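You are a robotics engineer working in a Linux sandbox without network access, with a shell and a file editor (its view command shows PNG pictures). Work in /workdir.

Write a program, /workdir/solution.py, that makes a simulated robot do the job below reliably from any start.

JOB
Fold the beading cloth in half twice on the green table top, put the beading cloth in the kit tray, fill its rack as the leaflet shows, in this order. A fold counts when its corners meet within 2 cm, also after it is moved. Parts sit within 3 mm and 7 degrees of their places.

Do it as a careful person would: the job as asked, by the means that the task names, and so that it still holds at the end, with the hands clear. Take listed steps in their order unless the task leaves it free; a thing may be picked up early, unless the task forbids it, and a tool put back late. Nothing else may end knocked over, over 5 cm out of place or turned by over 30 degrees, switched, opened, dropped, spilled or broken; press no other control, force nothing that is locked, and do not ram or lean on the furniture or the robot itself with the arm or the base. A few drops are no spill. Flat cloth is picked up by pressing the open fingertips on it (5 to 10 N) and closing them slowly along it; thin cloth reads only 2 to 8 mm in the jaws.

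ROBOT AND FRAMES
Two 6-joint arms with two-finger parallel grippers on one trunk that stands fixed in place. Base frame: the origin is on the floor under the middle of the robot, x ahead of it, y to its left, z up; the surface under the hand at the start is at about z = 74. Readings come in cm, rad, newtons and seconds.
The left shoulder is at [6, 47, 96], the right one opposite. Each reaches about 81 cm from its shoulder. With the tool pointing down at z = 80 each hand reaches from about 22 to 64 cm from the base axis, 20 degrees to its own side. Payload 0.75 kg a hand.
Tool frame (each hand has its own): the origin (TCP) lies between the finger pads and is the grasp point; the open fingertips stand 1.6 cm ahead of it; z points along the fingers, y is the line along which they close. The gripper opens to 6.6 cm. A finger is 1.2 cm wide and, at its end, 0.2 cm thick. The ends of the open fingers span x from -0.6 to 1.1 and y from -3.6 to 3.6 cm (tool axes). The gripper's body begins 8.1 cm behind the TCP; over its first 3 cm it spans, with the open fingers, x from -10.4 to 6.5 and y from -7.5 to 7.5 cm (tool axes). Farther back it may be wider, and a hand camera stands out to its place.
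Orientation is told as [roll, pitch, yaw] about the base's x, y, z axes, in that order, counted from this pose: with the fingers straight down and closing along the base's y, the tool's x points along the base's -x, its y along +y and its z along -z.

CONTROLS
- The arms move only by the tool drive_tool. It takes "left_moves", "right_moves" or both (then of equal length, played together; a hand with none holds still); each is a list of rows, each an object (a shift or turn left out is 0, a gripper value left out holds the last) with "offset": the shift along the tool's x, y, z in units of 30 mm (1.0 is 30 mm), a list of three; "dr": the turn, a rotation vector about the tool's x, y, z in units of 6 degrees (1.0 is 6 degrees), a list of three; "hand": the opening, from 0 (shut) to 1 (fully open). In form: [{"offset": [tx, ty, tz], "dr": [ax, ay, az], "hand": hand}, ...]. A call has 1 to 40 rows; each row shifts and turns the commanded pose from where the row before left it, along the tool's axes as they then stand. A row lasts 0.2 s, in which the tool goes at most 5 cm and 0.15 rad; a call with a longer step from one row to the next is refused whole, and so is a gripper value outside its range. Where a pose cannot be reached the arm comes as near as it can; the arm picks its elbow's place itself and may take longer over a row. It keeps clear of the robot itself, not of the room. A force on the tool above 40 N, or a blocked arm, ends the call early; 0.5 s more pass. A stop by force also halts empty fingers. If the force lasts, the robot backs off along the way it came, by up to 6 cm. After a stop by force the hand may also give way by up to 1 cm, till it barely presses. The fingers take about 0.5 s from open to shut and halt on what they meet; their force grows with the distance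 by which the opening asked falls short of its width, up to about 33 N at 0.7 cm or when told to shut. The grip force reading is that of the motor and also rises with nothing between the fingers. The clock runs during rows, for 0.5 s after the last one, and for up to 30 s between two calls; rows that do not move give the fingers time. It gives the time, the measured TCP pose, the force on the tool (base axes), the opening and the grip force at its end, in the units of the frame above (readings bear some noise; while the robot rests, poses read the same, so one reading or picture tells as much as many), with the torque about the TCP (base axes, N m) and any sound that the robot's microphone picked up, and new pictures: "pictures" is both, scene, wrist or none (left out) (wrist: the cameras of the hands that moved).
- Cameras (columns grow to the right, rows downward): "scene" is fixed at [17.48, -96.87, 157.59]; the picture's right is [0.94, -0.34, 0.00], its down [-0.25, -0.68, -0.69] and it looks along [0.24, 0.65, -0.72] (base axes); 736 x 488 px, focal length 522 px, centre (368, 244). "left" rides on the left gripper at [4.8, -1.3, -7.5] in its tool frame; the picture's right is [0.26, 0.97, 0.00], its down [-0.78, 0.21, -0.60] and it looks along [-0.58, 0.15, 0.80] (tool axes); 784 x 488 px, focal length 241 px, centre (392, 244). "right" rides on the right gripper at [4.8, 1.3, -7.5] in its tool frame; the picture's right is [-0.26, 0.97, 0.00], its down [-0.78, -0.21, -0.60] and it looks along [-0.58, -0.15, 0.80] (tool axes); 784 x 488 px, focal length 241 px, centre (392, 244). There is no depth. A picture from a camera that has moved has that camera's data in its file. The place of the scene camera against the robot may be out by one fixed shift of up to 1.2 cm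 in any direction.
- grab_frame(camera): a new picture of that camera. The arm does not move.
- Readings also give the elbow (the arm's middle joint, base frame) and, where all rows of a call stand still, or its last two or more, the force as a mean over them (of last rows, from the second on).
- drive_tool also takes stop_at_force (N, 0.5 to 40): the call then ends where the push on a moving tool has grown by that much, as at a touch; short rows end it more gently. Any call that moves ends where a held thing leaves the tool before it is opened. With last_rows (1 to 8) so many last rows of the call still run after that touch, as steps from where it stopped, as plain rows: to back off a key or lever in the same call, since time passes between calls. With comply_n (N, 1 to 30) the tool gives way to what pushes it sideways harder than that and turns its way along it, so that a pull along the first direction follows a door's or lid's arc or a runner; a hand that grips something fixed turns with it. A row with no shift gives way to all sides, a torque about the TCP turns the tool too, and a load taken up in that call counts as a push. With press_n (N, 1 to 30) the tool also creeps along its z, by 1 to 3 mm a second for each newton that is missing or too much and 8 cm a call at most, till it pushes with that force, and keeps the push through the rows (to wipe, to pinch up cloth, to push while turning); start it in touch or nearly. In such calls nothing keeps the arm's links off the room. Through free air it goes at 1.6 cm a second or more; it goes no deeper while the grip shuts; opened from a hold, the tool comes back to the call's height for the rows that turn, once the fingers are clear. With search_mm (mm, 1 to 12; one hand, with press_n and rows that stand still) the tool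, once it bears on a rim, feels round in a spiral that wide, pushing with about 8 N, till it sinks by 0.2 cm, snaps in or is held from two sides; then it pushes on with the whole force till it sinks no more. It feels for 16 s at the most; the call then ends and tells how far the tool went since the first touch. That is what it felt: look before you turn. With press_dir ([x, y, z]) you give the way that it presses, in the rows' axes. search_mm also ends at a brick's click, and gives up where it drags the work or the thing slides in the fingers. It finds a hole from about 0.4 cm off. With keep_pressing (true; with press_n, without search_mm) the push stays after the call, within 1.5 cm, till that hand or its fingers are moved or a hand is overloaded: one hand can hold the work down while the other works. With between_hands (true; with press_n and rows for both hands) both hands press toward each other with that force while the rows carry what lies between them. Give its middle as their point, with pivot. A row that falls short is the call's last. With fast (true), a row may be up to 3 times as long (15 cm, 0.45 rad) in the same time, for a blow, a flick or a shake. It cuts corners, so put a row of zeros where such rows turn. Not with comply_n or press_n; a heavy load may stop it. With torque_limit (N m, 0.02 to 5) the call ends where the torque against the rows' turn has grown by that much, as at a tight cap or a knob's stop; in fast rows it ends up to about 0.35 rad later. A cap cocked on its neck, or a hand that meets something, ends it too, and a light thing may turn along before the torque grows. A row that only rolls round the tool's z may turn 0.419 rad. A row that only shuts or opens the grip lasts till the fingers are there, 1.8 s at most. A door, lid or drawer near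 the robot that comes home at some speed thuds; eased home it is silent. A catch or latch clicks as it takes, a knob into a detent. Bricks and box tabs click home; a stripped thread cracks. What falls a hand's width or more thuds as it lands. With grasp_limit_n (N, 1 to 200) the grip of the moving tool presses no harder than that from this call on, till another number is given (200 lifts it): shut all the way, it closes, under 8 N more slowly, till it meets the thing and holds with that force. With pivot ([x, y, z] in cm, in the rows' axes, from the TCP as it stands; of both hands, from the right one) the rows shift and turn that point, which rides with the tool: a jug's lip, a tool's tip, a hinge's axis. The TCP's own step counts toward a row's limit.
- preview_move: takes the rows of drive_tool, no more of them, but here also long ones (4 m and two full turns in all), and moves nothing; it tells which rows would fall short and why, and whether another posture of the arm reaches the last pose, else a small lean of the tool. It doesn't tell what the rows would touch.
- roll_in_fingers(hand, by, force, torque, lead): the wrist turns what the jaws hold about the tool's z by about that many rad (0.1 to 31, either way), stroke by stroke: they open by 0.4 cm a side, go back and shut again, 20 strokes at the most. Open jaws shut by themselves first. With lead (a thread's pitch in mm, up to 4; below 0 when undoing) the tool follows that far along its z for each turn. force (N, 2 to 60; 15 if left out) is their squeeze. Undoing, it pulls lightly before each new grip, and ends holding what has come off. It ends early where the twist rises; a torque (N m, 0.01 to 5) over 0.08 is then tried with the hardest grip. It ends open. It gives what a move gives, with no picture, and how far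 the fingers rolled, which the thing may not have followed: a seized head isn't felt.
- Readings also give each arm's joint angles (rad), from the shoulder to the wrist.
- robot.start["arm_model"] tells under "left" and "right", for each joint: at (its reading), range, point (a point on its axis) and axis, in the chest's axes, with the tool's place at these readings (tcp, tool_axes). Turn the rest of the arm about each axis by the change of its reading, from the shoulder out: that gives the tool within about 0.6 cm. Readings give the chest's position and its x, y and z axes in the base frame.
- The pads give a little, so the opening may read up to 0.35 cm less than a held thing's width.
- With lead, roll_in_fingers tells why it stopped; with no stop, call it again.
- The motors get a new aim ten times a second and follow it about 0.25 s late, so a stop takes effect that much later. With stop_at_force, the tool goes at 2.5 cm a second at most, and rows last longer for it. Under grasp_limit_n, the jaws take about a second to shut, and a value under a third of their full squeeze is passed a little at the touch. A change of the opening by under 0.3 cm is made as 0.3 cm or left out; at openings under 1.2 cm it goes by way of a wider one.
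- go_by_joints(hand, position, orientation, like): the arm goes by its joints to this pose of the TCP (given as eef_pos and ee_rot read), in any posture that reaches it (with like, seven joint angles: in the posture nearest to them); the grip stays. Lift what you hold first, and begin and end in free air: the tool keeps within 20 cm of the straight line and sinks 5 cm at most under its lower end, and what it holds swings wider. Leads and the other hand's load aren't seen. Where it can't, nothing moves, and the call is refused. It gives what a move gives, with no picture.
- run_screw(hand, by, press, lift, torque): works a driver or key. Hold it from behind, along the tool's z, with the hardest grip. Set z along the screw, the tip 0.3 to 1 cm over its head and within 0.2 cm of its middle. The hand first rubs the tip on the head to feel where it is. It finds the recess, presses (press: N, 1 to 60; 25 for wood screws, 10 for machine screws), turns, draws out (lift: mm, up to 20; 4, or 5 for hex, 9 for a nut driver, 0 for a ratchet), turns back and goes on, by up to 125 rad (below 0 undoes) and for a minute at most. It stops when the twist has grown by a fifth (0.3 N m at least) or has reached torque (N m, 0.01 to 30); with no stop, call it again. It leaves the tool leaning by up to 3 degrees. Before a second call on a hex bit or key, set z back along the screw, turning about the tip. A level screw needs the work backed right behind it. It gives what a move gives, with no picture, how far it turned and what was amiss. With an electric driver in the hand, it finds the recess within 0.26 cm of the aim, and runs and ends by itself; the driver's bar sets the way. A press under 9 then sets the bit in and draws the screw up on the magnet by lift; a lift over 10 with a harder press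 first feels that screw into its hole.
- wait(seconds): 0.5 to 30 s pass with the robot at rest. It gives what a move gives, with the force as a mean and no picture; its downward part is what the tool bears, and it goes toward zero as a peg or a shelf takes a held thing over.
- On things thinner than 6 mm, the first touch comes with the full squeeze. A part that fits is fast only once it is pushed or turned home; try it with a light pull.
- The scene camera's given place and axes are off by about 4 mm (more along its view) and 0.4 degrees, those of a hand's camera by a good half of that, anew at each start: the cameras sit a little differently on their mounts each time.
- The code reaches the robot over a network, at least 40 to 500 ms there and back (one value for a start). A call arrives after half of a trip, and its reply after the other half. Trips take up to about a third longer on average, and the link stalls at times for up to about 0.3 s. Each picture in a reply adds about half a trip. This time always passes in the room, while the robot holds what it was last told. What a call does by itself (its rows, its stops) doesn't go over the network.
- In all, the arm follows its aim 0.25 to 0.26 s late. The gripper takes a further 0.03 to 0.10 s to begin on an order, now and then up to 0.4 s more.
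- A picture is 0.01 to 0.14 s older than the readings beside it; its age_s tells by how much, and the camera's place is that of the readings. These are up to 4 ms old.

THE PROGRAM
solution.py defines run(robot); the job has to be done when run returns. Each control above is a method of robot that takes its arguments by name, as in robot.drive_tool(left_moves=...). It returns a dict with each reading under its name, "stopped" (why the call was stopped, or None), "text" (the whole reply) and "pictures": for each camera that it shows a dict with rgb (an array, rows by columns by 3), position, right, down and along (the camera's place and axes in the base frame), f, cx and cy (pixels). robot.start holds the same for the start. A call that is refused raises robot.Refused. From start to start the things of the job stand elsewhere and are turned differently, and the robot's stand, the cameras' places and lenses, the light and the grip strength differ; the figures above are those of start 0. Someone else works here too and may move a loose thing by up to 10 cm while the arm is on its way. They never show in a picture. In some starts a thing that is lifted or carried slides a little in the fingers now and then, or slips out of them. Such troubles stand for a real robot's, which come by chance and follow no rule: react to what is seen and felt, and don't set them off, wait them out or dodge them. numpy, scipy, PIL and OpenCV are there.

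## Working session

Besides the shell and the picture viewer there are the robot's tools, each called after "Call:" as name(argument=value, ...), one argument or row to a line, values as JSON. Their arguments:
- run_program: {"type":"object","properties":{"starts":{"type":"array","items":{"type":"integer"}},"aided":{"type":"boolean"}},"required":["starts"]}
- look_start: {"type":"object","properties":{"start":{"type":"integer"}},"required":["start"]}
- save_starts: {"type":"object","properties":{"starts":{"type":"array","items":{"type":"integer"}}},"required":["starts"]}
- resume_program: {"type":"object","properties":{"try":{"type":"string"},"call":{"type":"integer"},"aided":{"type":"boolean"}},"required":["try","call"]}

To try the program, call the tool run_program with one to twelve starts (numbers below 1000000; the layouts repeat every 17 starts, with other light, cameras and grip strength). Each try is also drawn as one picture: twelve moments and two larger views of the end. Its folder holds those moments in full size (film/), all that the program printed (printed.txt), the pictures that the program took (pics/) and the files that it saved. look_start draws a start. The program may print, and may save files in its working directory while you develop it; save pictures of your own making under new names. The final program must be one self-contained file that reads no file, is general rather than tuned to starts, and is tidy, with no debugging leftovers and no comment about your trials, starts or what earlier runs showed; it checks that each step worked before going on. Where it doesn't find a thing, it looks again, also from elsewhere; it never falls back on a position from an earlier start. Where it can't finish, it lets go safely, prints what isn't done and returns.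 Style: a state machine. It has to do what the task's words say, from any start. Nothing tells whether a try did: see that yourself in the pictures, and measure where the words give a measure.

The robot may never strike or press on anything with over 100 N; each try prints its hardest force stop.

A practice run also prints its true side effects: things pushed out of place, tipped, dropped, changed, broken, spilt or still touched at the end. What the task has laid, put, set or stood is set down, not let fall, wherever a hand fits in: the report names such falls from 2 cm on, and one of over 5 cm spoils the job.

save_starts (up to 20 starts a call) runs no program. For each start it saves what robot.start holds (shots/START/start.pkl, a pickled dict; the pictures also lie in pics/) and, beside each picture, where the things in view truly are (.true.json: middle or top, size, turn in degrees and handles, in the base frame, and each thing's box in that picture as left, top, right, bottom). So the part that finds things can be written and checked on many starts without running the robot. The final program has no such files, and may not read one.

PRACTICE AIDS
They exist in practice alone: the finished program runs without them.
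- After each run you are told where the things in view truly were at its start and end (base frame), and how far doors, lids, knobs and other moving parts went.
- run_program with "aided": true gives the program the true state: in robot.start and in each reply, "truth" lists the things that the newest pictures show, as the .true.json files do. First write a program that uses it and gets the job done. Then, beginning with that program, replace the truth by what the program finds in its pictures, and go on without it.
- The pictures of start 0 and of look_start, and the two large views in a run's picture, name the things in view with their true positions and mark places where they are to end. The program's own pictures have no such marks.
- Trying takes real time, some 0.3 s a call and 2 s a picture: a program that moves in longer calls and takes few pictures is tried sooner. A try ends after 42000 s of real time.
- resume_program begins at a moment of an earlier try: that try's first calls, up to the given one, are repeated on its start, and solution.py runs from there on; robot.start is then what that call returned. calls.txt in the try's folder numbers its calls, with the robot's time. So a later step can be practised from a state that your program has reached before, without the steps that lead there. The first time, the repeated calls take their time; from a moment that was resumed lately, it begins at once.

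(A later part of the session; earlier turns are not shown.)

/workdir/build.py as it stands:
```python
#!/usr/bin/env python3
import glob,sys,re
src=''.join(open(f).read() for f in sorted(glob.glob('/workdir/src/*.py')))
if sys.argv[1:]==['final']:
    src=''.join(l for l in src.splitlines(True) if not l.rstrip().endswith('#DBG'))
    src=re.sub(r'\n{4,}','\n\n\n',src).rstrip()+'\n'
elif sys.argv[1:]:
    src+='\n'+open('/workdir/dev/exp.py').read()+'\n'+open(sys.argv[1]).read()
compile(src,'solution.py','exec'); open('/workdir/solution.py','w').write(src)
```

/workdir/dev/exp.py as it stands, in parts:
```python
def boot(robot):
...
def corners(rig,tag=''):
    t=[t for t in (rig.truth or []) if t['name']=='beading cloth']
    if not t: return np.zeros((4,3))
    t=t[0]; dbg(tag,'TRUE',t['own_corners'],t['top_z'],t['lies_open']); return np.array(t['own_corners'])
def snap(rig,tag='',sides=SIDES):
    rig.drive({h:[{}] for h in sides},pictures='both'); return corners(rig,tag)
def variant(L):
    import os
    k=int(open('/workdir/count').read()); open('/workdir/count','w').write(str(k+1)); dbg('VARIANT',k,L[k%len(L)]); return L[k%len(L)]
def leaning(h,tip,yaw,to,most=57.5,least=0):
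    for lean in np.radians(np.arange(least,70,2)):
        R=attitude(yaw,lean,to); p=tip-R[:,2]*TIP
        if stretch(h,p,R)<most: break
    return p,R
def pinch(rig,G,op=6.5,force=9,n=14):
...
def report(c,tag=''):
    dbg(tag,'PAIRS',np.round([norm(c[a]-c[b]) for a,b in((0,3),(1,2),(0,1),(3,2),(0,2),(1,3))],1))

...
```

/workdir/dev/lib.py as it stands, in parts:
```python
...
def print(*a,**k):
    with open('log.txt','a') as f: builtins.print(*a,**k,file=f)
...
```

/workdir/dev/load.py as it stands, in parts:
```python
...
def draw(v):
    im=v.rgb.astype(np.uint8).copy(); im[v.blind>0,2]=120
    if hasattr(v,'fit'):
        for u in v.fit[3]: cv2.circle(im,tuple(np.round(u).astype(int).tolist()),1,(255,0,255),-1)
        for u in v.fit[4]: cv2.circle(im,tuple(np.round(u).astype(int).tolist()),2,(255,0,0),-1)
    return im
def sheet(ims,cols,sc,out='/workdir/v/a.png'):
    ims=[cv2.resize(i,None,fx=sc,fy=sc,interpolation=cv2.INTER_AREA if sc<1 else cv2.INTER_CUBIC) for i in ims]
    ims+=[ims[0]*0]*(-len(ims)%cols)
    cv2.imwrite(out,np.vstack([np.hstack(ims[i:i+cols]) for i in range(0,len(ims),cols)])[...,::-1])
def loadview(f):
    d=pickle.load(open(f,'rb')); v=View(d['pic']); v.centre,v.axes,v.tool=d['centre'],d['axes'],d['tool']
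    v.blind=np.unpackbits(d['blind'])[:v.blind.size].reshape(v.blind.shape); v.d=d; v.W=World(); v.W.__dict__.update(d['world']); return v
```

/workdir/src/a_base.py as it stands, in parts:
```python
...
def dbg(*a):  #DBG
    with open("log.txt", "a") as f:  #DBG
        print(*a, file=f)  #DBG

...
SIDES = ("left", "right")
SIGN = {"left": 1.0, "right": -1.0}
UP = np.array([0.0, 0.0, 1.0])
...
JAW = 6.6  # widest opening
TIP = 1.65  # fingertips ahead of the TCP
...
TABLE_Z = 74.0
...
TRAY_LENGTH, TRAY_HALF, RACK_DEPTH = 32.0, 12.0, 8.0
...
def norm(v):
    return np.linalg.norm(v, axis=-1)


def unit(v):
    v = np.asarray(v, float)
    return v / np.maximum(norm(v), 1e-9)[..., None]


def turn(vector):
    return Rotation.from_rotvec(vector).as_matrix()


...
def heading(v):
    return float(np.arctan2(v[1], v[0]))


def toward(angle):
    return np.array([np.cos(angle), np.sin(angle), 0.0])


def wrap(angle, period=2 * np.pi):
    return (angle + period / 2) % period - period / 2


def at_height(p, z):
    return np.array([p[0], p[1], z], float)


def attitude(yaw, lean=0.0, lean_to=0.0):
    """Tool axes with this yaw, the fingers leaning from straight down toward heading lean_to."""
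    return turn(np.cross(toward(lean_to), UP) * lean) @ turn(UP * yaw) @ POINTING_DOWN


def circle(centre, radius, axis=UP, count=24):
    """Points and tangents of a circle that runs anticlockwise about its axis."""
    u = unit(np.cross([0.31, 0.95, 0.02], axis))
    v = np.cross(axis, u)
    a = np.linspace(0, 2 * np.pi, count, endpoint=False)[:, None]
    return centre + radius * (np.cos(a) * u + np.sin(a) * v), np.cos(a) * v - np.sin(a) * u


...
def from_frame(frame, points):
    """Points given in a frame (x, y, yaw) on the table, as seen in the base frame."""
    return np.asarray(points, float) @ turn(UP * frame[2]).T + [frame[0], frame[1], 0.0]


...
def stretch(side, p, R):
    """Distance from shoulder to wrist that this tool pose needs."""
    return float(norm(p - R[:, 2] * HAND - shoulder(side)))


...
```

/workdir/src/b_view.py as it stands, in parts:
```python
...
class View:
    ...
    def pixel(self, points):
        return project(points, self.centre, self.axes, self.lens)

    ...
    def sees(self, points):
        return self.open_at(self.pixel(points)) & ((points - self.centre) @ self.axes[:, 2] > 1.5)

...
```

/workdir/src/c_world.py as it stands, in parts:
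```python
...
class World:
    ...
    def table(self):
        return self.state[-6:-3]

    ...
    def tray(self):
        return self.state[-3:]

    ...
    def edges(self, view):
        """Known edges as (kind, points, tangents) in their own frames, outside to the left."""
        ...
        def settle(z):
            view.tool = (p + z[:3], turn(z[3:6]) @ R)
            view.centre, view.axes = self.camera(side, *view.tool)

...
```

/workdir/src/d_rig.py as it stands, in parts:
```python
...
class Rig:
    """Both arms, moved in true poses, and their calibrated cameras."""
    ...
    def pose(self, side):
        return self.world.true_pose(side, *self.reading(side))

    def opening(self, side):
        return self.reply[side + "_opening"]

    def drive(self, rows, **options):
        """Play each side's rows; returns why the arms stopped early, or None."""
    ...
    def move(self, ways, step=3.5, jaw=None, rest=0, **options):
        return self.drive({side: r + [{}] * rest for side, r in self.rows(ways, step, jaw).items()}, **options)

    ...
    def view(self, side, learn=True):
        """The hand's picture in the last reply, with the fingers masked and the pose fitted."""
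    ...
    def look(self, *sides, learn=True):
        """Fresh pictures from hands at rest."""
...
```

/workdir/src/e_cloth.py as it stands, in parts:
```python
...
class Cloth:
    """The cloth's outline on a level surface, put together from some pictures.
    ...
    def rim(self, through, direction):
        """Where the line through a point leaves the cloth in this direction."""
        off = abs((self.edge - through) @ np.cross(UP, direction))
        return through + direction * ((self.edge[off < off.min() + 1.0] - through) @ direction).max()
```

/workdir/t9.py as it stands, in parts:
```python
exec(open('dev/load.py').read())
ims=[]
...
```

```bash
cd /workdir; for d in runs/013_start{0,1,3}; do echo $d; grep -E "VARIANT|TAKEUP|HELD|tray|own|TRUE" $d/log.txt | sed 's/, 74.1//g' | cut -c1-150 | head -36; done
```

```text
runs/013_start0
VARIANT 0 {'op': [3.0, 4.2, 3.0], 'f': 9}
tray score (np.float32(2276.3328), array([ 29.36, -35.57,  -0.01]))
tray0 [ 29.36 -35.57  -0.01]
table [54.21 -2.37 -0.01] tray [ 29.48 -35.55  -0.01]
own [ 25.73  11.38  28.77 -20.66  60.69 -18.51  57.92  13.36] [ True  True  True  True]
 TRUE [[25.8, 11.6], [28.9, -20.6], [61.1, -18.0], [58.0, 14.2]] 74.3 1.0
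own 15 [ 25.74  11.94  28.48 -19.94  60.65 -17.87  57.94  13.75] [ True  True  True  True]
own 7 [ 25.71  11.79  28.4  -19.75  60.71 -17.66  58.05  13.7 ] [ True  True  True  True]
before TRUE [[25.8, 11.6], [28.9, -20.6], [61.1, -18.0], [58.0, 14.2]] 74.3 1.0
pinched TRUE [[27.1, 11.7], [30.2, -20.6], [58.5, -18.4], [55.0, 13.5]] 76.0 0.91
own [ 29.62  11.47  31.72 -19.43  57.95 -17.93  55.07  13.3 ] [False False  True  True]
TAKEUP left op 3.0 f 9 near 1.2 far 3.1 sum 4.4 diff -1.88 aim -0.19 own 0.34 0.13
TAKEUP right op 3.0 f 9 near 1.3 far 2.6 sum 3.9 diff -1.29 aim -0.07 own 0.46 0.9
lifted TRUE [[26.2, 12.1], [29.6, -20.1], [58.7, -17.5], [54.6, 14.4]] 76.1 0.94
HELD [0.14, 0.0] [-0.86 -0.56  0.28 -0.32]
opened TRUE [[27.1, 12.6], [29.6, -19.7], [59.3, -18.5], [58.4, 13.7]] 75.8 0.98
flattened TRUE [[23.2, 12.4, 73.9], [25.6, -19.8], [57.1, -17.9], [55.0, 13.9]] 74.9 1.0
own 15 [ 23.17  12.07  25.14 -19.27  56.68 -17.63  55.03  13.38] [False  True  True  True]
before TRUE [[23.2, 12.4, 73.9], [25.6, -19.8], [57.1, -17.9], [55.0, 13.9]] 74.9 1.0
pinched TRUE [[25.1, 12.4], [27.9, -19.8], [55.7, -18.1], [52.7, 14.0]] 76.2 0.9
own [ 26.86  -3.71  28.66 -19.01  55.28 -17.66  52.87  13.62] [False False  True  True]
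TAKEUP left op 4.2 f 9 near 1.9 far 2.3 sum 4.2 diff -0.44 aim -0.04 own 0.49 0.36
TAKEUP right op 4.2 f 9 near 2.1 far 1.6 sum 3.7 diff 0.55 aim -0.21 own 1.36 0.53
lifted TRUE [[24.4, 12.7], [26.6, -19.6], [54.8, -18.1], [52.3, 13.6]] 76.2 0.91
HELD [0.22, 0.22] [-0.68 -1.29 -0.9  -0.42]
opened TRUE [[23.6, 12.4], [26.0, -19.9], [57.0, -18.4], [55.1, 13.4]] 75.1 1.0
flattened TRUE [[22.4, 12.5, 69.7], [22.9, -19.5, 71.4], [53.1, -18.2], [51.2, 13.5]] 74.6 0.95
own 15 [ 23.86  12.34  23.86 -18.71  52.63 -17.96  51.36  12.96] [False False  True  True]
own 7 [ 23.88  12.51  23.88 -18.84  52.62 -17.94  51.42  12.96] [False False  True  True]
before TRUE [[22.3, 12.5, 69.7], [22.9, -19.5, 71.4], [53.1, -18.2], [51.2, 13.5]] 74.6 0.95
pinched TRUE [[22.7, 13.3, 73.3], [23.3, -19.0], [51.4, -19.2], [50.2, 13.0]] 75.9 0.92
own [ 25.55  12.82  25.55 -18.08  50.99 -18.74  50.45  12.66] [False False  True  True]
TAKEUP left op 3.0 f 9 near 0.4 far 1.0 sum 1.4 diff -0.58 aim -0.13 own 0.46 0.85
TAKEUP right op 3.0 f 9 near 0.3 far 1.8 sum 2.1 diff -1.44 aim -0.24 own -0.57 0.13
lifted TRUE [[22.9, 13.2, 73.4], [23.5, -19.1], [52.1, -18.8], [49.0, 13.2]] 76.8 0.9
HELD [0.17, 0.08] [ 0.2   0.2   0.71 -1.2 ]
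runs/013_start1
VARIANT 2 {'op': [4.2, 3.0, 3.6], 'f': 5}
tray score (np.float32(2039.409), array([ 28.41, -35.28,  -0.02]))
tray0 [ 28.41 -35.28  -0.02]
table [53.91 -2.6  -0.02] tray [ 29.14 -35.51  -0.02]
own [ 25.06  15.    27.31 -17.51  58.51  -0.65  57.11  15.95] [ True  True False  True]
 TRUE [[25.3, 14.8], [27.6, -17.5], [59.9, -15.7], [57.5, 16.5]] 74.3 1.0
own 15 [ 24.92  15.06  26.9  -13.4   59.03 -15.87  57.11  15.78] [ True False  True  True]
own 7 [ 24.79  14.81  26.74 -16.81  59.01 -15.67  57.25  15.74] [ True False  True  True]
before TRUE [[25.3, 14.8], [27.6, -17.5], [59.9, -15.7], [57.5, 16.5]] 74.3 1.0
pinched TRUE [[27.2, 14.8], [29.7, -17.5], [58.1, -15.8], [55.3, 16.4]] 75.7 0.93
own [ 28.05  14.42  30.6  -16.93  57.42 -15.83  55.15  15.74] [False False  True  True]
TAKEUP left op 4.2 f 5 near 2.0 far 2.1 sum 4.1 diff -0.06 aim -0.03 own 1.32 0.3
TAKEUP right op 4.2 f 5 near 1.9 far 2.0 sum 3.9 diff -0.01 aim 0.07 own 2.08 0.32
lifted TRUE [[26.5, 14.9], [28.8, -17.4], [57.2, -16.0], [54.6, 16.1]] 76.4 0.93
HELD [0.3, 0.24] [-0.69 -0.89 -0.91 -0.72]
opened TRUE [[26.2, 14.8], [28.1, -17.6], [59.7, -15.0], [54.7, 16.7]] 76.0 0.97
flattened TRUE [[22.3, 14.6, 72.9], [23.5, -17.5], [55.5, -16.8], [54.0, 15.4]] 74.5 1.0
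own 15 [ 22.5   14.57  22.5  -17.26  54.6  -16.63  53.56  14.9 ] [False  True  True  True]
before TRUE [[22.3, 14.6, 72.9], [23.5, -17.5], [55.5, -16.8], [54.0, 15.4]] 74.5 1.0
pinched TRUE [[22.8, 14.3, 73.7], [25.0, -18.0], [53.7, -17.7], [54.3, 14.6]] 75.4 0.97
own [ 24.69  13.94  26.64 -17.26  53.12 -17.64  54.15  13.75] [False False  True  True]
TAKEUP left op 3.0 f 5 near 0.6 far -0.4 sum 0.2 diff 0.93 aim -0.11 own 2.68 0.0
TAKEUP right op 3.0 f 5 near 1.4 far 1.9 sum 3.3 diff -0.45 aim -0.19 own 2.16 0.16
lifted TRUE [[22.4, 13.7, 73.4], [24.5, -18.6], [53.2, -18.7], [54.3, 13.6]] 75.5 0.98
HELD [0.0, 0.16] [-0.41 -0.51 -0.52 -0.02]
opened TRUE [[22.8, 14.0, 73.6], [24.2, -18.3], [55.2, -17.7], [54.5, 14.3]] 75.1 1.0
flattened TRUE [[23.2, 13.9, 69.0], [22.8, -18.2, 70.9], [52.4, -17.3], [50.8, 14.9]] 74.6 0.94
own 15 [ 23.34  13.64  23.34 -17.58  51.66 -17.12  50.54  14.62] [False  True  True  True]
before TRUE [[23.3, 13.9, 69.0], [22.8, -18.2, 70.9], [52.4, -17.3], [50.8, 14.9]] 74.6 0.94
pinched TRUE [[22.8, 14.7, 72.8], [22.6, -17.6, 73.6], [51.0, -17.4], [48.7, 14.8]] 75.7 0.88
own [ 24.22  13.74  25.12 -17.16  50.4  -17.31  48.6   14.26] [False False  True  True]
TAKEUP left op 3.6 f 5 near -0.4 far 2.0 sum 1.6 diff -2.42 aim -0.17 own -1.24 0.22
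TAKEUP right op 3.6 f 5 near -0.3 far 1.6 sum 1.2 diff -1.89 aim 0.10 own 0.43 0.24
lifted TRUE [[22.8, 14.7, 72.0], [22.5, -17.6, 72.0], [49.9, -17.6], [48.3, 14.6]] 76.9 0.88
HELD [0.19, 0.24] [ 0.  -0.1 -1.1 -0.4]
opened TRUE [[22.9, 13.9, 68.5], [23.3, -18.0, 69.7], [49.9, -17.6], [49.1, 14.6]] 75.7 0.87
runs/013_start3
VARIANT 1 {'op': [3.6, 3.6, 4.8], 'f': 9}
tray score (np.float32(2351.4297), array([ 28.5 , -35.35,   0.01]))
tray0 [ 28.5  -35.35   0.01]
table [53.91 -2.24 -0.02] tray [ 28.92 -35.23  -0.03]
own [ 26.66  11.26  30.32 -20.43  62.5  -18.04  58.78  13.74] [ True  True  True  True]
 TRUE [[26.7, 11.4], [30.9, -20.7], [63.0, -17.2], [58.8, 14.9]] 74.3 1.0
own 15 [ 26.56  11.68  30.15 -20.34  62.25 -17.3   58.78  14.09] [ True  True  True  True]
own 7 [ 26.6   11.63  30.09 -20.38  62.26 -17.37  58.85  14.33] [ True  True  True  True]
before TRUE [[26.7, 11.4], [30.9, -20.7], [63.0, -17.2], [58.8, 14.9]] 74.3 1.0
pinched TRUE [[29.1, 11.7], [33.2, -20.4], [61.5, -17.2], [56.7, 14.8]] 75.5 0.92
own [ 43.9   11.95  34.6  -19.7   60.89 -17.41  56.93  14.41] [False False  True  True]
TAKEUP left op 3.6 f 9 near 2.3 far 2.2 sum 4.5 diff 0.05 aim -0.11 own 14.85 0.27
TAKEUP right op 3.6 f 9 near 2.0 far 1.9 sum 3.8 diff 0.10 aim -0.17 own 2.10 0.27
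lifted TRUE [[28.0, 11.9], [32.1, -20.2], [60.2, -17.4], [56.1, 14.7]] 75.8 0.91
HELD [0.27, 0.27] [-1.07 -1.07 -1.31 -0.61]
opened TRUE [[26.2, 11.8], [30.9, -20.1], [60.8, -17.3], [57.8, 14.9]] 75.4 1.0
flattened TRUE [[22.0, 11.5, 73.2], [28.0, -20.1], [59.1, -14.8], [53.3, 16.9]] 74.7 1.0
own 15 [ 22.3   11.65  27.25 -19.74  58.33 -14.94  53.25  16.37] [False  True  True  True]
own 7 [ 22.48  11.73  27.15 -20.05  58.6  -14.99  53.35  16.42] [False  True  True  True]
before TRUE [[22.0, 11.5, 73.2], [28.0, -20.1], [59.1, -14.8], [53.3, 16.9]] 74.7 1.0
pinched TRUE [[24.5, 12.8], [29.7, -19.1], [57.4, -15.1], [51.7, 16.7]] 75.6 0.9
own [ 25.89  12.88  30.54 -18.62  56.77 -15.39  51.8   16.29] [False False  True  True]
TAKEUP left op 3.6 f 9 near 2.7 far 1.6 sum 4.3 diff 1.08 aim -0.15 own 1.71 0.75
TAKEUP right op 3.6 f 9 near 1.7 far 1.8 sum 3.6 diff -0.10 aim -0.21 own 1.09 0.27
lifted TRUE [[24.4, 13.1], [29.3, -18.9], [56.8, -14.9], [51.5, 16.9]] 76.3 0.9
HELD [0.2, 0.27] [-0.05 -0.36 -0.56 -0.17]
opened TRUE [[22.3, 12.7, 73.6], [28.6, -19.1], [57.1, -15.5], [53.9, 16.6]] 75.7 0.98
flattened TRUE [[23.4, 12.3, 68.1], [23.9, -19.1], [55.3, -13.9], [49.3, 17.7]] 74.6 0.98
own 15 [ 23.64  13.18  23.02 -18.92  54.6  -13.98  49.35  17.42] [False  True  True  True]
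before TRUE [[23.2, 12.3, 68.1], [23.9, -19.1], [55.3, -13.9], [49.3, 17.7]] 74.6 0.98
pinched TRUE [[22.1, 12.7, 70.2], [25.9, -18.9], [53.5, -14.1], [46.8, 17.5]] 75.7 0.89
own [ 23.3   -3.07  27.65 -18.37  53.21 -14.36  47.08  17.4 ] [False False  True  True]
TAKEUP left op 4.8 f 9 near -1.2 far 2.7 sum 1.4 diff -3.91 aim -0.06 own -4.23 0.44
TAKEUP right op 4.8 f 9 near 1.8 far 2.0 sum 3.8 diff -0.26 aim 0.01 own 2.81 0.24
lifted TRUE [[22.7, 12.4, 69.6], [25.3, -19.1], [52.8, -13.9], [46.4, 17.8]] 76.4 0.89
HELD [0.24, 0.24] [ 0.58 -0.61 -0.68 -0.38]
```

```bash
cd /workdir; sed -n 8,42p runs/013_start1/log.txt | cut -c1-170; ls runs/013_start1/v*.pkl | head -20 | xargs -n1 basename | tr '\n' ' '
cat > t11.py <<'E'
exec(open('dev/load.py').read())
import sys
ims=[]
for f in sys.argv[1:]:
    v=loadview(f); W=v.W; im=draw(v)
    for kind,p,t in W.edges(v):
        P=from_frame(W.tray if kind in('tray','hole') else W.table,p)
        for u,s in zip(v.pixel(P),v.sees(P)):
            if s: cv2.circle(im,tuple(np.round(u).astype(int).tolist()),1,(255,0,255),-1)
    ims.append(im)
sheet(ims,2,0.8)
E
python3 t11.py runs/013_start1/v002_{left,right}.pkl runs/013_start1/v006_{left,right}.pkl runs/013_start1/v014_{left,right}.pkl
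```

```text
tray score (np.float32(2039.409), array([ 28.41, -35.28,  -0.02]))
tray0 [ 28.41 -35.28  -0.02]
     view right (177, 186, 257) 115 [-0.23  0.15 -0.07] [-0.44 -0.17  0.05]
table [53.91 -2.6  -0.02] tray [ 29.14 -35.51  -0.02]
own [ 25.06  15.    27.31 -17.51  58.51  -0.65  57.11  15.95] [ True  True False  True]
 TRUE [[25.3, 14.8, 74.1], [27.6, -17.5, 74.1], [59.9, -15.7, 74.1], [57.5, 16.5, 74.1]] 74.3 1.0
  [3] t8.4 w22 n13 l [41.58 14.49 90.62] -0.05 F0.4 T0.04 o4.21 g0.0 r [43.51 -8.29 90.76] 0.15 F0.6 T-0.05 o4.21 g0.0 
  [4] t9.3 w26 n1 l [41.62 14.46 90.61] 0.05 F-0.8 T0.05 o4.21 g0.0 r [43.59 -8.19 90.74] 0.01 F0.6 T-0.09 o4.21 g0.0 pictures 
     view left (67, 69, 107) 0 [-0.08 -0.19  0.05] [ 0.3  -0.03 -0.39]
     view right (62, 62, 77) 0 [ 0.01 -0.2   0.23] [ 0.15 -0.    0.35]
own 15 [ 24.92  15.06  26.9  -13.4   59.03 -15.87  57.11  15.78] [ True False  True  True]
  [5] t11.1 w31 n4 l [41.55 13.67 82.82] 0.20 F2.3 T0.05 o4.21 g0.1 r [ 42.56 -12.64  82.22] 1.01 F-2.8 T-0.03 o4.21 g0.1 
  [6] t11.9 w34 n1 l [41.54 13.67 82.79] 0.19 F2.3 T0.03 o4.21 g0.1 r [ 42.57 -12.63  82.23] 1.01 F-2.2 T-0.02 o4.21 g0.1 pictures 
     view left (61, 66, 134) 12 [-0.01 -0.1   0.13] [ 0.31  0.08 -0.11]
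     view right (53, 54, 75) 0 [-0.09 -0.01  0.03] [ 0.03 -0.07  0.24]
own 7 [ 24.79  14.81  26.74 -16.81  59.01 -15.67  57.25  15.74] [ True False  True  True]
  [7] t13.0 w38 n1 r [ 42.4  -12.48  82.25] 0.99 F-3.0 T-0.02 o4.21 g0.1 pictures 
before TRUE [[25.3, 14.8, 74.1], [27.6, -17.5, 74.1], [59.9, -15.7, 74.1], [57.5, 16.5, 74.1]] 74.3 1.0
  [8] t15.0 w42 n6 l [41.66 13.45 77.21] 0.27 F1.9 T-0.06 o4.21 g0.0 r [ 42.78 -13.87  77.45] -0.52 F2.5 T-0.05 o4.21 g0.0 
     settle {'l': (array([-0.52,  0.03, -0.46]), array([ 0.43,  0.3 , -0.28])), 'r': (array([-0.02, -0.57, -0.7 ]), array([-0.65,  0.48, -0.28]))}
  [9] t16.6 w47 n5 l [41.1  13.43 76.87] -0.02 F3.3 T0.11 o4.21 g0.0 r [ 42.62 -14.44  76.59] 0.23 F1.8 T-0.04 o4.21 g0.1 
     settle {'l': (array([ 0.03,  0.05, -0.12]), array([ 0.3 , -0.  , -0.04])), 'r': (array([ 0.14, -0.  ,  0.16]), array([-0.11, -0.23,  0.35]))}
  [10] t18.3 w57 n5 l [41.18 13.3  75.88] 0.11 F12.0 T0.22 o4.21 g0.1 r [ 42.7  -14.35  75.84] -0.04 F10.9 T-0.31 o4.21 g0.4 press_n 
  [11] t20.1 w73 n6 l [41.18 13.3  75.88] 0.11 F8.7 T0.12 o4.21 g0.2 r [ 42.69 -14.37  75.84] 0.25 F9.2 T0.02 o4.21 g0.5 press_n comply_n 
  [12] t23.2 w105 n12 l [41.07 13.07 75.87] 0.33 F7.4 T0.01 o0.3 g4.3 r [ 42.84 -14.36  75.85] -0.03 F7.6 T-0.05 o0.32 g3.8 press_n comply_n 
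  [13] t24.0 w117 n1 l [41.07 13.07 75.87] 0.33 F8.3 T0.05 o0.3 g4.0 r [ 42.84 -14.37  75.85] 0.08 F8.8 T-0.02 o0.32 g3.8 pictures 
pinched TRUE [[27.2, 14.8, 74.1], [29.7, -17.5, 74.1], [58.1, -15.8, 74.1], [55.3, 16.4, 74.1]] 75.7 0.93
     view left (30, 30, 33) 0 [ 0.05  0.03 -0.02] [ 0.19 -0.1   0.27]
     view right (17, 17, 18) 0 [ 0.02 -0.02 -0.02] [ 0.04 -0.03 -0.06]
own [ 28.05  14.42  30.6  -16.93  57.42 -15.83  55.15  15.74] [False False  True  True]
TAKEUP left op 4.2 f 5 near 2.0 far 2.1 sum 4.1 diff -0.06 aim -0.03 own 1.32 0.3
TAKEUP right op 4.2 f 5 near 1.9 far 2.0 sum 3.9 diff -0.01 aim 0.07 own 2.08 0.32
  [14] t26.1 w141 n3 l [40.44 13.27 76.8 ] -1.06 F-4.2 T-0.09 o0.3 g4.3 r [ 42.09 -14.68  76.5 ] 1.80 F-4.3 T-0.07 o0.24 g33.5 
  [15] t27.0 w150 n1 r [ 42.12 -14.63  76.56] 1.74 F-4.4 T-0.06 o0.24 g32.7 pictures 
lifted TRUE [[26.5, 14.9, 74.1], [28.8, -17.4, 74.1], [57.2, -16.0, 74.1], [54.6, 16.1, 74.1]] 76.4 0.93
v000_left.pkl v000_right.pkl v002_left.pkl v002_right.pkl v004_left.pkl v004_right.pkl v006_left.pkl v006_right.pkl v013_left.pkl v013_right.pkl v023_left.pkl v023_right.pkl v031_left.pkl v031_right.pkl v041_left.pkl v041_right.pkl v049_left.pkl v049_right.pkl Traceback (most recent call last):
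  File "/workdir/t11.py", line 5, in <module>
    v=loadview(f); W=v.W; im=draw(v)
  File "<string>", line 26, in loadview
FileNotFoundError: [Errno 2] No such file or directory: 'runs/013_start1/v014_left.pkl'
```

```bash
cd /workdir; python3 t11.py runs/013_start1/v002_{left,right}.pkl runs/013_start1/v004_{left,right}.pkl runs/013_start1/v013_{left,right}.pkl
```

```text
(no output)
```

View /workdir/v/a.png

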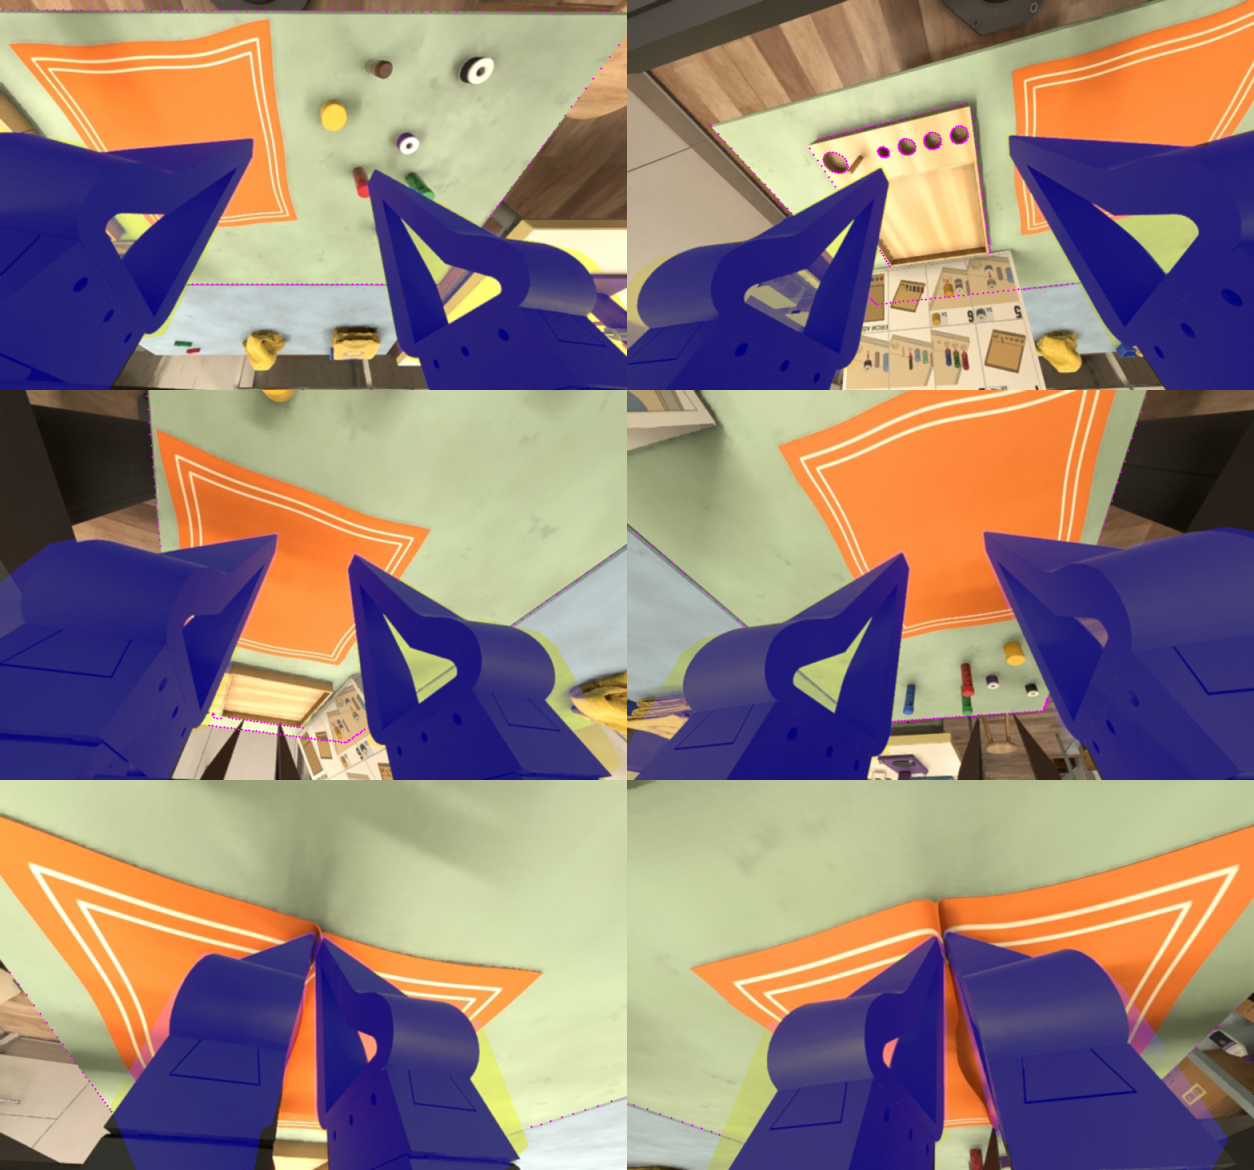

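```bash
cd /workdir
python3 - <<'E'
import json,glob,numpy as np
for s in range(17):
    T={}
    for f in glob.glob(f'shots/{s}/**/*.true.json',recursive=True):
        d=json.load(open(f)); d=d if isinstance(d,list) else d.get('things',d)
        for t in d: T[(t['name'],str(t.get('middle',t.get('top'))))]=t
    L=list(T.values())
    tb=[t for t in L if t['name']=='green table top'][0]['top']; c=[t for t in L if t['name']=='beading cloth'][0]; oc=np.array(c['own_corners'])
    P=[t['middle'][:2] for t in L if t['name'] in('sample tube','needle case','thread bobbin','beeswax cake')]
    Pn=[p[1] for p in P if p[0]<50]
    print(s,'table',tb[:2],'cloth',c['middle'][:2],'yaw %.1f'%np.degrees(np.arctan2(*(oc[2]-oc[1])[1::-1])),'yc range %.1f..%.1f'%(tb[1]-4.3,min(Pn)-19.5),len(P),'max stretch %.1f'%max(np.hypot(p[0]-6,p[1]-47) for p in P),'mid',((oc[0]+oc[3])/2)[:2].round(1),((oc[1]+oc[2])/2)[:2].round(1))
E
cat > e7.py <<'E'
def run(robot):
    rig=Rig(robot)
    rig.move({'left':[(np.array([44,12,95.]),attitude(0))],'right':[(np.array([31,-12,95.]),attitude(0,0.4,0))]})
    for far,near,yc in (('left','right',4.5),('left','right',0),('right','left',-4.5)):
      if far=='right': rig.move({'right':[(np.array([44,-12,95.]),attitude(0))],'left':[(np.array([31,12,95.]),attitude(0,0.4,0))]})
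      for yaw in (0,np.pi):
        for lf,ln in ((0,10),(0,15),(0,20),(0,25),(0,30),(15,30),(15,35),(15,40)):
            if (lf==15)!=(yc==0): continue
            G={}
            for h,x,l,yw in ((far,44.5,lf,0),(near,32,ln,yaw*0.999*SIGN[near])):
                R=attitude(yw,np.radians(l),0); G[h]=(np.array([x,yc,74.2])-R[:,2]*TIP,R)
            rows=rig.rows({h:[(p+UP*8+[0,SIGN[h]*10,0],R),(p,R)] for h,(p,R) in G.items()},step=30)
            try: r=robot.preview_move(**{h+'_moves':x for h,x in rows.items()}); dbg(far,yc,'yaw',round(yaw),lf,ln,r['text'][:230])
            except Exception as e: dbg('ERR',str(e)[:200])
E
./build.py e7.py
python3 - <<'E'
s=open('/workdir/dev/exp.py').read()
a=s.index("def variant(L):"); b=s.index("def leaning")
s=s[:a]+'''def variant(L):
    import os
    k=0
    while True:
        try: os.mkdir(f'/workdir/vars/{k}'); break
        except FileExistsError: k+=1
    dbg('VARIANT',k,L[k%len(L)]); return L[k%len(L)]
'''+s[b:]
open('/workdir/dev/exp.py','w').write(s)
E
mkdir -p vars; sed -i 's|^compile(src|import os; os.system("rm -rf /workdir/vars/*")\ncompile(src|' build.py
```

```text
Traceback (most recent call last):
  File "<stdin>", line 9, in <module>
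KeyError: 'middle'
```

Call:
run_program(
  starts=[0],
)

```text
start 0: the program ran to its end; ended at 8 s after 28 calls; force stops 0; side effects: none; picture: runs/014_start0/film.png
truly, at the start (base frame, cm): beading cloth middle [44.0, -3.5, 74.1], its own corners [[25.8, 11.6, 74.1], [28.9, -20.6, 74.1], [61.1, -18.0, 74.1], [58.0, 14.2, 74.1]], 100% lying open; green table top top [54.5, -2.0, 74.0], turned -90.0 degrees; kit tray top [50.0, -35.5, 74.5], turned -90.0 degrees; sample tube middle [43.9, 29.5, 77.2], turned -24.0 degrees; sample tube middle [60.3, 28.6, 77.2], turned 61.0 degrees; sample tube middle [33.1, 22.4, 77.2], turned 148.0 degrees; needle case middle [43.4, 19.3, 77.2], turned -96.0 degrees; thread bobbin middle [27.0, 18.9, 75.1], turned 99.0 degrees; thread bobbin middle [48.9, 23.3, 75.1], turned 152.0 degrees; beeswax cake middle [55.8, 21.7, 75.7], turned -166.0 degrees; kit tray middle [46.0, -35.5, 77.5], turned -90.0 degrees
truly, at the end (base frame, cm): beading cloth middle [44.0, -3.5, 74.1], its own corners [[25.8, 11.6, 74.1], [28.9, -20.6, 74.1], [61.1, -18.0, 74.1], [58.0, 14.2, 74.1]], 100% lying open; green table top top [54.5, -2.0, 74.0], turned -90.0 degrees; kit tray top [50.0, -35.5, 74.5], turned -90.0 degrees; sample tube middle [43.9, 29.5, 77.2], turned -24.0 degrees; sample tube middle [60.3, 28.6, 77.2], turned 61.0 degrees; sample tube middle [33.1, 22.4, 77.2], turned 148.0 degrees; needle case middle [43.4, 19.3, 77.2], turned -96.0 degrees; thread bobbin middle [27.0, 18.9, 75.1], turned 99.0 degrees; thread bobbin middle [48.9, 23.3, 75.1], turned 152.0 degrees; beeswax cake middle [55.8, 21.7, 75.7], turned -166.0 degrees; kit tray middle [46.0, -35.5, 77.5], turned -90.0 degrees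; leaflet middle [74.0, -37.3, 87.3], turned -91.0 degrees
```

```bash
cd /workdir; cat runs/014_start0/log.txt | cut -c1-260 | head -50
```

```text
  [1] t1.4 w3 n4 l [44.02 12.35 95.13] 0.34 F-1.3 T0.09 o6.59 g0.0 r [ 31.22 -11.93  95.58] 0.58 F2.4 T0.05 o6.59 g0.2 
left 4.5 yaw 0 0 10 every row is in reach
left 4.5 yaw 0 0 15 every row is in reach
left 4.5 yaw 0 0 20 every row is in reach
left 4.5 yaw 0 0 25 every row is in reach
left 4.5 yaw 0 0 30 every row is in reach
left 4.5 yaw 3 0 10 right hand would fall short: row 14, 15, 16, 17, 18, 19, 20, 21, 22, 23, 24 (row 14: joint 6 at its end (1 is at the shoulder); short by 0.4 cm and 0.105 rad; another posture of the arm reaches the last pose)
left 4.5 yaw 3 0 15 right hand would fall short: row 14, 15, 16, 17, 18, 19, 20, 21, 22, 23, 24 (row 14: joint 6 at its end (1 is at the shoulder); short by 0.6 cm and 0.14 rad; another posture of the arm reaches the last pose)
left 4.5 yaw 3 0 20 right hand would fall short: row 13, 14, 15, 16, 17, 18, 19, 20, 21, 22, 23, 24 (row 13: joint 6 at its end (1 is at the shoulder); short by 0.3 cm and 0.07 rad; no clear posture reaches the last pose from here; it does with the t
left 4.5 yaw 3 0 25 right hand would fall short: row 13, 14, 15, 16, 17, 18, 19, 20, 21, 22, 23, 24 (row 13: joint 6 at its end (1 is at the shoulder); short by 0.6 cm and 0.122 rad; no clear posture reaches the last pose from here; it does with the 
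left 4.5 yaw 3 0 30 right hand would fall short: row 13, 14, 15, 16, 17, 18, 19, 20, 21, 22, 23, 24 (row 13: joint 6 at its end (1 is at the shoulder); short by 0.8 cm and 0.175 rad; no clear posture reaches the last pose from here; it does with the 
left 0 yaw 0 15 30 every row is in reach
left 0 yaw 0 15 35 every row is in reach
left 0 yaw 0 15 40 every row is in reach
left 0 yaw 3 15 30 right hand would fall short: row 13, 14, 15, 16, 17, 18, 19, 20, 21, 22, 23, 24 (row 13: joint 6 at its end (1 is at the shoulder); short by 0.7 cm and 0.157 rad; no clear posture reaches the last pose from here; it does with the 
left 0 yaw 3 15 35 right hand would fall short: row 12, 13, 14, 15, 16, 17, 18, 19, 20, 21, 22, 23, 24 (row 12: joint 6 at its end (1 is at the shoulder); short by 0.4 cm and 0.105 rad; no clear posture reaches the last pose from here; it does with 
left 0 yaw 3 15 40 right hand would fall short: row 12, 13, 14, 15, 16, 17, 18, 19, 20, 21, 22, 23, 24 (row 12: joint 6 at its end (1 is at the shoulder); short by 0.7 cm and 0.14 rad; no clear posture reaches the last pose from here; it does with t
  [2] t5.9 w15 n4 r [ 43.84 -12.2   94.84] -0.29 F-2.1 T0.05 o6.59 g0.1 l [31.21 11.85 94.66] 0.37 F-0.8 T-0.07 o6.59 g0.1 
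right -4.5 yaw 0 0 10 every row is in reach
right -4.5 yaw 0 0 15 every row is in reach
right -4.5 yaw 0 0 20 every row is in reach
right -4.5 yaw 0 0 25 every row is in reach
right -4.5 yaw 0 0 30 every row is in reach
right -4.5 yaw 3 0 10 left hand would fall short: row 14, 15, 16, 17, 18, 19, 20, 21, 22, 23, 24 (row 14: joint 6 at its end (1 is at the shoulder); short by 0.4 cm and 0.105 rad; another posture of the arm reaches the last pose)
right -4.5 yaw 3 0 15 left hand would fall short: row 14, 15, 16, 17, 18, 19, 20, 21, 22, 23, 24 (row 14: joint 6 at its end (1 is at the shoulder); short by 0.7 cm and 0.14 rad; another posture of the arm reaches the last pose)
right -4.5 yaw 3 0 20 left hand would fall short: row 13, 14, 15, 16, 17, 18, 19, 20, 21, 22, 23, 24 (row 13: joint 6 at its end (1 is at the shoulder); short by 0.3 cm and 0.07 rad; no clear posture reaches the last pose from here; it does with the to
right -4.5 yaw 3 0 25 left hand would fall short: row 13, 14, 15, 16, 17, 18, 19, 20, 21, 22, 23, 24 (row 13: joint 6 at its end (1 is at the shoulder); short by 0.6 cm and 0.122 rad; no clear posture reaches the last pose from here; it does with the t
right -4.5 yaw 3 0 30 left hand would fall short: row 13, 14, 15, 16, 17, 18, 19, 20, 21, 22, 23, 24 (row 13: joint 6 at its end (1 is at the shoulder); short by 0.8 cm and 0.175 rad; no clear posture reaches the last pose from here; it does with the t
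```

```bash
cd /workdir
sed -n 1,20p tab.py | cut -c1-200; for s in $(seq 0 16); do python3 tab.py $s | python3 -c "
import sys,re,numpy as np
t=sys.stdin.read()
c=re.search(r'cloth \((.*?)\) (\[\[.*?\]\])',t); oc=np.array(eval(c[2])); tb=eval(re.search(r'green table top (\(.*?\))',t)[1]); P=[eval(x) for x in re.findall(r'(?:sample|needle|thread|beeswa)(\(.*?\))',t)]
print($s,tb[:2],'cloth',eval(c[1])[:2],'yc %.1f..%.1f'%(tb[1]-4.3,min(p[1] for p in P if p[0]<50)-19.5),len(P),'maxreach %.1f'%max(np.hypot(p[0]-6,p[1]-47) for p in P),'minx',min(p[0] for p in P))"; done
```

```text
import json,pickle,sys,numpy as np
for s in sys.argv[1:]:
    d=pickle.load(open(f'shots/{s}/start.pkl','rb'))
    th={}
    for c in ('scene','left','right'):
        for t in json.load(open(f'shots/{s}/pics/000_{c}.true.json'))['things']:
            th[(t['name'],tuple(t.get('centre',t.get('top'))))]=t
    print('==',s,'L',d['left_eef_pos'],d['left_ee_rot'],'R',d['right_eef_pos'],d['right_ee_rot'],'chest',d['chest position'],'cam',d['pictures']['scene']['position'],d['pictures']['scene']['f'],d['pic
    parts=[]
    for (n,c),t in th.items():
        if n=='beading cloth': 
            k=np.array(t['corners']); print('  cloth',c,t['corners'],np.round(np.linalg.norm(k-np.roll(k,1,0),axis=1),1))
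        elif n in('green table top','kit tray'): print('  ',n,c,t['size'],t['yaw'])
        else: parts.append(f"{n[:6]}{c[:2]}")
    print('  ',' '.join(parts))
0 (54.5, -2.0) cloth (44.0, -3.5) yc -6.3..-0.6 7 maxreach 57.3 minx 27.0
1 (54.5, -2.0) cloth (43.1, -0.8) yc -6.3..3.2 7 maxreach 55.4 minx 29.8
2 (49.5, 3.0) cloth (38.9, 1.9) yc -1.3..6.5 7 maxreach 49.1 minx 32.3
3 (54.5, -2.0) cloth (45.4, -3.2) yc -6.3..-0.4 7 maxreach 44.6 minx 30.6
4 (54.5, -2.0) cloth (44.9, -0.8) yc -6.3..-0.4 7 maxreach 56.3 minx 32.6
5 (54.5, -2.0) cloth (44.7, -4.2) yc -6.3..-1.7 7 maxreach 59.8 minx 27.2
6 (59.5, 3.0) cloth (49.6, 0.8) yc -1.3..13.4 7 maxreach 55.8 minx 32.8
7 (54.5, -2.0) cloth (46.6, -0.1) yc -6.3..-1.1 7 maxreach 54.2 minx 29.3
8 (54.5, -2.0) cloth (44.5, -3.1) yc -6.3..3.1 7 maxreach 40.8 minx 27.0
9 (54.5, -2.0) cloth (45.6, -4.1) yc -6.3..1.9 7 maxreach 57.7 minx 31.9
10 (59.5, 8.0) cloth (51.6, 9.9) yc 3.7..8.4 7 maxreach 54.4 minx 33.1
11 (59.5, -2.0) cloth (49.6, 0.0) yc -6.3..6.5 7 maxreach 57.5 minx 36.5
12 (49.5, -7.0) cloth (38.5, -6.9) yc -11.3..-6.4 7 maxreach 56.1 minx 26.5
13 (54.5, 8.0) cloth (46.6, 9.9) yc 3.7..14.9 6 maxreach 59.3 minx 28.7
14 (54.5, 3.0) cloth (44.4, 4.0) yc -1.3..3.9 7 maxreach 48.6 minx 29.4
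15 (54.5, -2.0) cloth (46.3, -4.5) yc -6.3..2.8 7 maxreach 56.3 minx 30.0
16 (49.5, 3.0) cloth (40.2, 5.6) yc -1.3..4.2 7 maxreach 44.2 minx 26.1
```

```bash
cd /workdir; cat > e8.py <<'E'
LAY=((-1.3,14),(1.2,11.5),(4.7,7.5),(8.7,4),(11.9,2.2),(13.9,1.6))
LET=((15.4,1.6,1.5),(16.9,1.8,3),(17.9,3,4.2),(17.9,6,4.2))
def reaching(side, tip, R, axis, most=57.5):
    for angle in np.radians(np.arange(0, 61, 2)):
        poses = [(tip - Q[:, 2] * TIP, Q) for Q in (turn(axis * s * angle) @ R for s in (1, -1))]
        best = min(poses, key=lambda pose: stretch(side, *pose))
        if stretch(side, *best) < most: break
    return best
def tip(rig,h):
    p,R=rig.pose(h); return p+R[:,2]*TIP
def gather(rig,G,op,force,lev=6):
    rig.settle({h:(p+UP*0.9,R) for h,(p,R) in G.items()},within=0.25,tries=3)
    dn=np.mean([R.T@-UP for _,R in G.values()],axis=0).tolist()
    rig.drive({h:[{}]*5 for h in G},press_n=force,press_dir=dn)
    rig.drive({h:[{}]*lev for h in G},press_n=force+2,comply_n=1,press_dir=dn)
    for _ in range(6):
        if not rig.drive({h:[{'hand':float(w)/JAW,'dr':[0,0,0.1*(-1)**i]} for i,w in enumerate(np.r_[np.arange(rig.opening(h)-0.35,1.1,-0.35),0,0,0,0])] for h in G},press_n=force,comply_n=1,press_dir=dn): break
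def hang_and_lay(rig,G,hem,d,tag):
    T={h:at_height(tip(rig,h),TABLE_Z) for h in G}; C=(T['left']+T['right'])/2; r=unit(T['left']-T['right']); half=norm(T['left']-C)-0.25
    tw=turn(UP*wrap(heading(d)+np.pi/2-heading(r),np.pi)); r2=tw@r
    up=lambda h,z: reaching(h,C+SIGN[h]*half*r+UP*z,G[h][1],r)
    at=lambda h,s,z,*w: (*reaching(h,hem+d*s+SIGN[h]*half*r2+UP*z,tw@G[h][1],r2),*w)
    rig.move({h:[up(h,5),up(h,11),up(h,17.5),at(h,-2.3,17.5)] for h in G},step=2.5,rest=1); snap(rig,tag+' hang')
    rig.move({h:[at(h,*a) for a in LAY] for h in G},step=1.8,rest=1); snap(rig,tag+' laid',['right'])
    rig.move({h:[at(h,*a) for a in LET] for h in G},step=1.2)
def run(robot):
    V=variant([dict(op2=4.2,f2=6,op3=4.2,f3=6),dict(op2=4.6,f2=10,op3=5.0,f3=10)])
    rig=boot(robot); W=rig.world; pickle.dump(W.__dict__,open('world.pkl','wb'))
    cl=Cloth(rig.vs,at_height(W.table,0)+[-8,0,0]); dbg('own',cl.corners[:,:2].ravel(),cl.sure); corners(rig)
    ey,ex=cl.left,cl.ahead; M={h:cl.rim(cl.centre,SIGN[h]*ey)-SIGN[h]*ey*1.8 for h in SIDES}
    for _ in range(3):
        G={h:reaching(h,at_height(M[h],TABLE_Z+0.2),attitude(heading(ex)-SIGN[h]*np.pi/2),ex) for h in SIDES}
        rig.move({h:[reaching(h,at_height(M[h],TABLE_Z+12),G[h][1],ex)] for h in SIDES},jaw=4.2,rest=1)
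        old=dict(M); ok=True
        for h,v,(a,b) in zip(SIDES,rig.look(*SIDES),((0,3),(1,2))):
            c=Cloth([v],cl.centre,span=28); m=(c.corners[a]+c.corners[b])/2; e=unit(c.corners[b]-c.corners[a]); o=np.cross(UP,e)*SIGN[h]
            M[h]=c.rim(m-o*4,o)-o*1.8; dbg('own',h,c.corners[[a,b],:2].ravel(),c.sure[[a,b]],M[h]); ok&=c.sure[[a,b]].all() and norm(M[h]-old[h])<2.5
        ey=unit(M['left']-M['right']); ex=np.cross(ey,UP)
        if ok: break
    G={h:reaching(h,at_height(M[h],TABLE_Z+0.2),attitude(heading(ex)-SIGN[h]*np.pi/2),ex) for h in SIDES}
    gather(rig,G,4.2,6); snap(rig,'pinched1')
    lo=W.tray[1]+TRAY_HALF+17.2; yc=min(-4.5,cl.centre[1]) if lo<-4.5 else 4.2
    X=np.array([1.,0,0]); Y=np.array([0,1.,0])
    hem=np.array([max(29.0,W.table[0]-28.5),yc,TABLE_Z])
    hang_and_lay(rig,G,hem,X,'f1')
    rig.move({h:[(hem+[10,14*SIGN[h],14],attitude(-SIGN[h]*0.8)),(hem+[2,10.5*SIGN[h],16],attitude(0))] for h in SIDES},jaw=V['op2'],rest=1)
    report(snap(rig,'FOLD1')); far='left' if yc>0 else 'right'; G={}
    for h in SIDES:
        c=Cloth([rig.view(h)],hem+X*8,span=26,z=TABLE_Z+0.3); m=(c.corners[0]+c.corners[1])/2; ey=unit(c.corners[0]-c.corners[1]); ex=np.cross(ey,UP)
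        dbg('own',h,c.corners[:,:2].ravel(),c.sure,c.rim(m+ex*4,-ex),c.rim(m+ex*4,ex))
        P=c.rim(m+ex*4,-ex)+ex*(13.2 if h==far else 1.6)
        G[h]=reaching(h,at_height(P,TABLE_Z+0.4),attitude(heading(ex),0 if h==far else 0.35,heading(ex)),ey,58.5); dbg('G',h,P,G[h][1][:,2])
    rig.move({h:[(p+[0,9*SIGN[h],9],R),(p+[0,0,4],R)] for h,(p,R) in G.items()})
    gather(rig,G,V['op2'],V['f2']); snap(rig,'pinched2')
    hem=np.array([hem[0]+7.4,yc+6,TABLE_Z]); hang_and_lay(rig,G,hem,-Y,'f2')
    rig.move({'left':[(rig.pose('left')[0]+[0,10,6],rig.pose('left')[1]),(np.array([33,20,92.]),attitude(0))],'right':[(rig.pose('right')[0]+[0,-3,6],rig.pose('right')[1]),(hem+[-5,-10,15],attitude(0))]},jaw=V['op3'],rest=1)
    report(snap(rig,'FOLD2'))
    c=Cloth([rig.view('right')],hem-Y*8,span=20,z=TABLE_Z+0.6); dbg('own',c.corners[:,:2].ravel(),c.sure,c.size)
    P=c.rim(c.centre,-c.left)+c.left*4.2
    R=attitude(heading(c.ahead)); G={'right':reaching('right',at_height(P,TABLE_Z+1.4),R,c.left)}
    rig.move({h:[(p+UP*4,R)] for h,(p,R) in G.items()})
    gather(rig,G,V['op3'],V['f3']); snap(rig,'pinched3',['right'])
    goal=from_frame(W.tray,[20,0,TABLE_Z]); E=goal-Y*5; A=goal+Y*17; P=at_height(P,TABLE_Z)
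    hd=heading(at_height(A,0)+Y*-6-at_height(P,0))+np.pi/2
    w=lambda p,z,yaw,*o: (*reaching('right',p+UP*z,attitude(yaw),toward(yaw+np.pi/2)),*o)
    rig.move({'right':[w(P-Y*1.5,4.5,0),w(goal+Y*13-X*4,6,hd*0.7)]},step=2,rest=1); snap(rig,'carry',['right'])
    rig.move({'right':[w(goal+Y*5,6,0.1),w(goal,4.5,0),w(E,2.8,0)]},step=2,rest=1); snap(rig,'over',['right'])
    rig.move({'right':[w(E-Y*0.5,2.4,0,1.5),w(E-Y*1.5,2.6,0,4),w(E-Y*1.5,7,0,4),w(goal-X*8,16,0,4)]},step=1.5); report(snap(rig,'END',['right']))
E
./build.py e8.py
```

```text
(no output)
```

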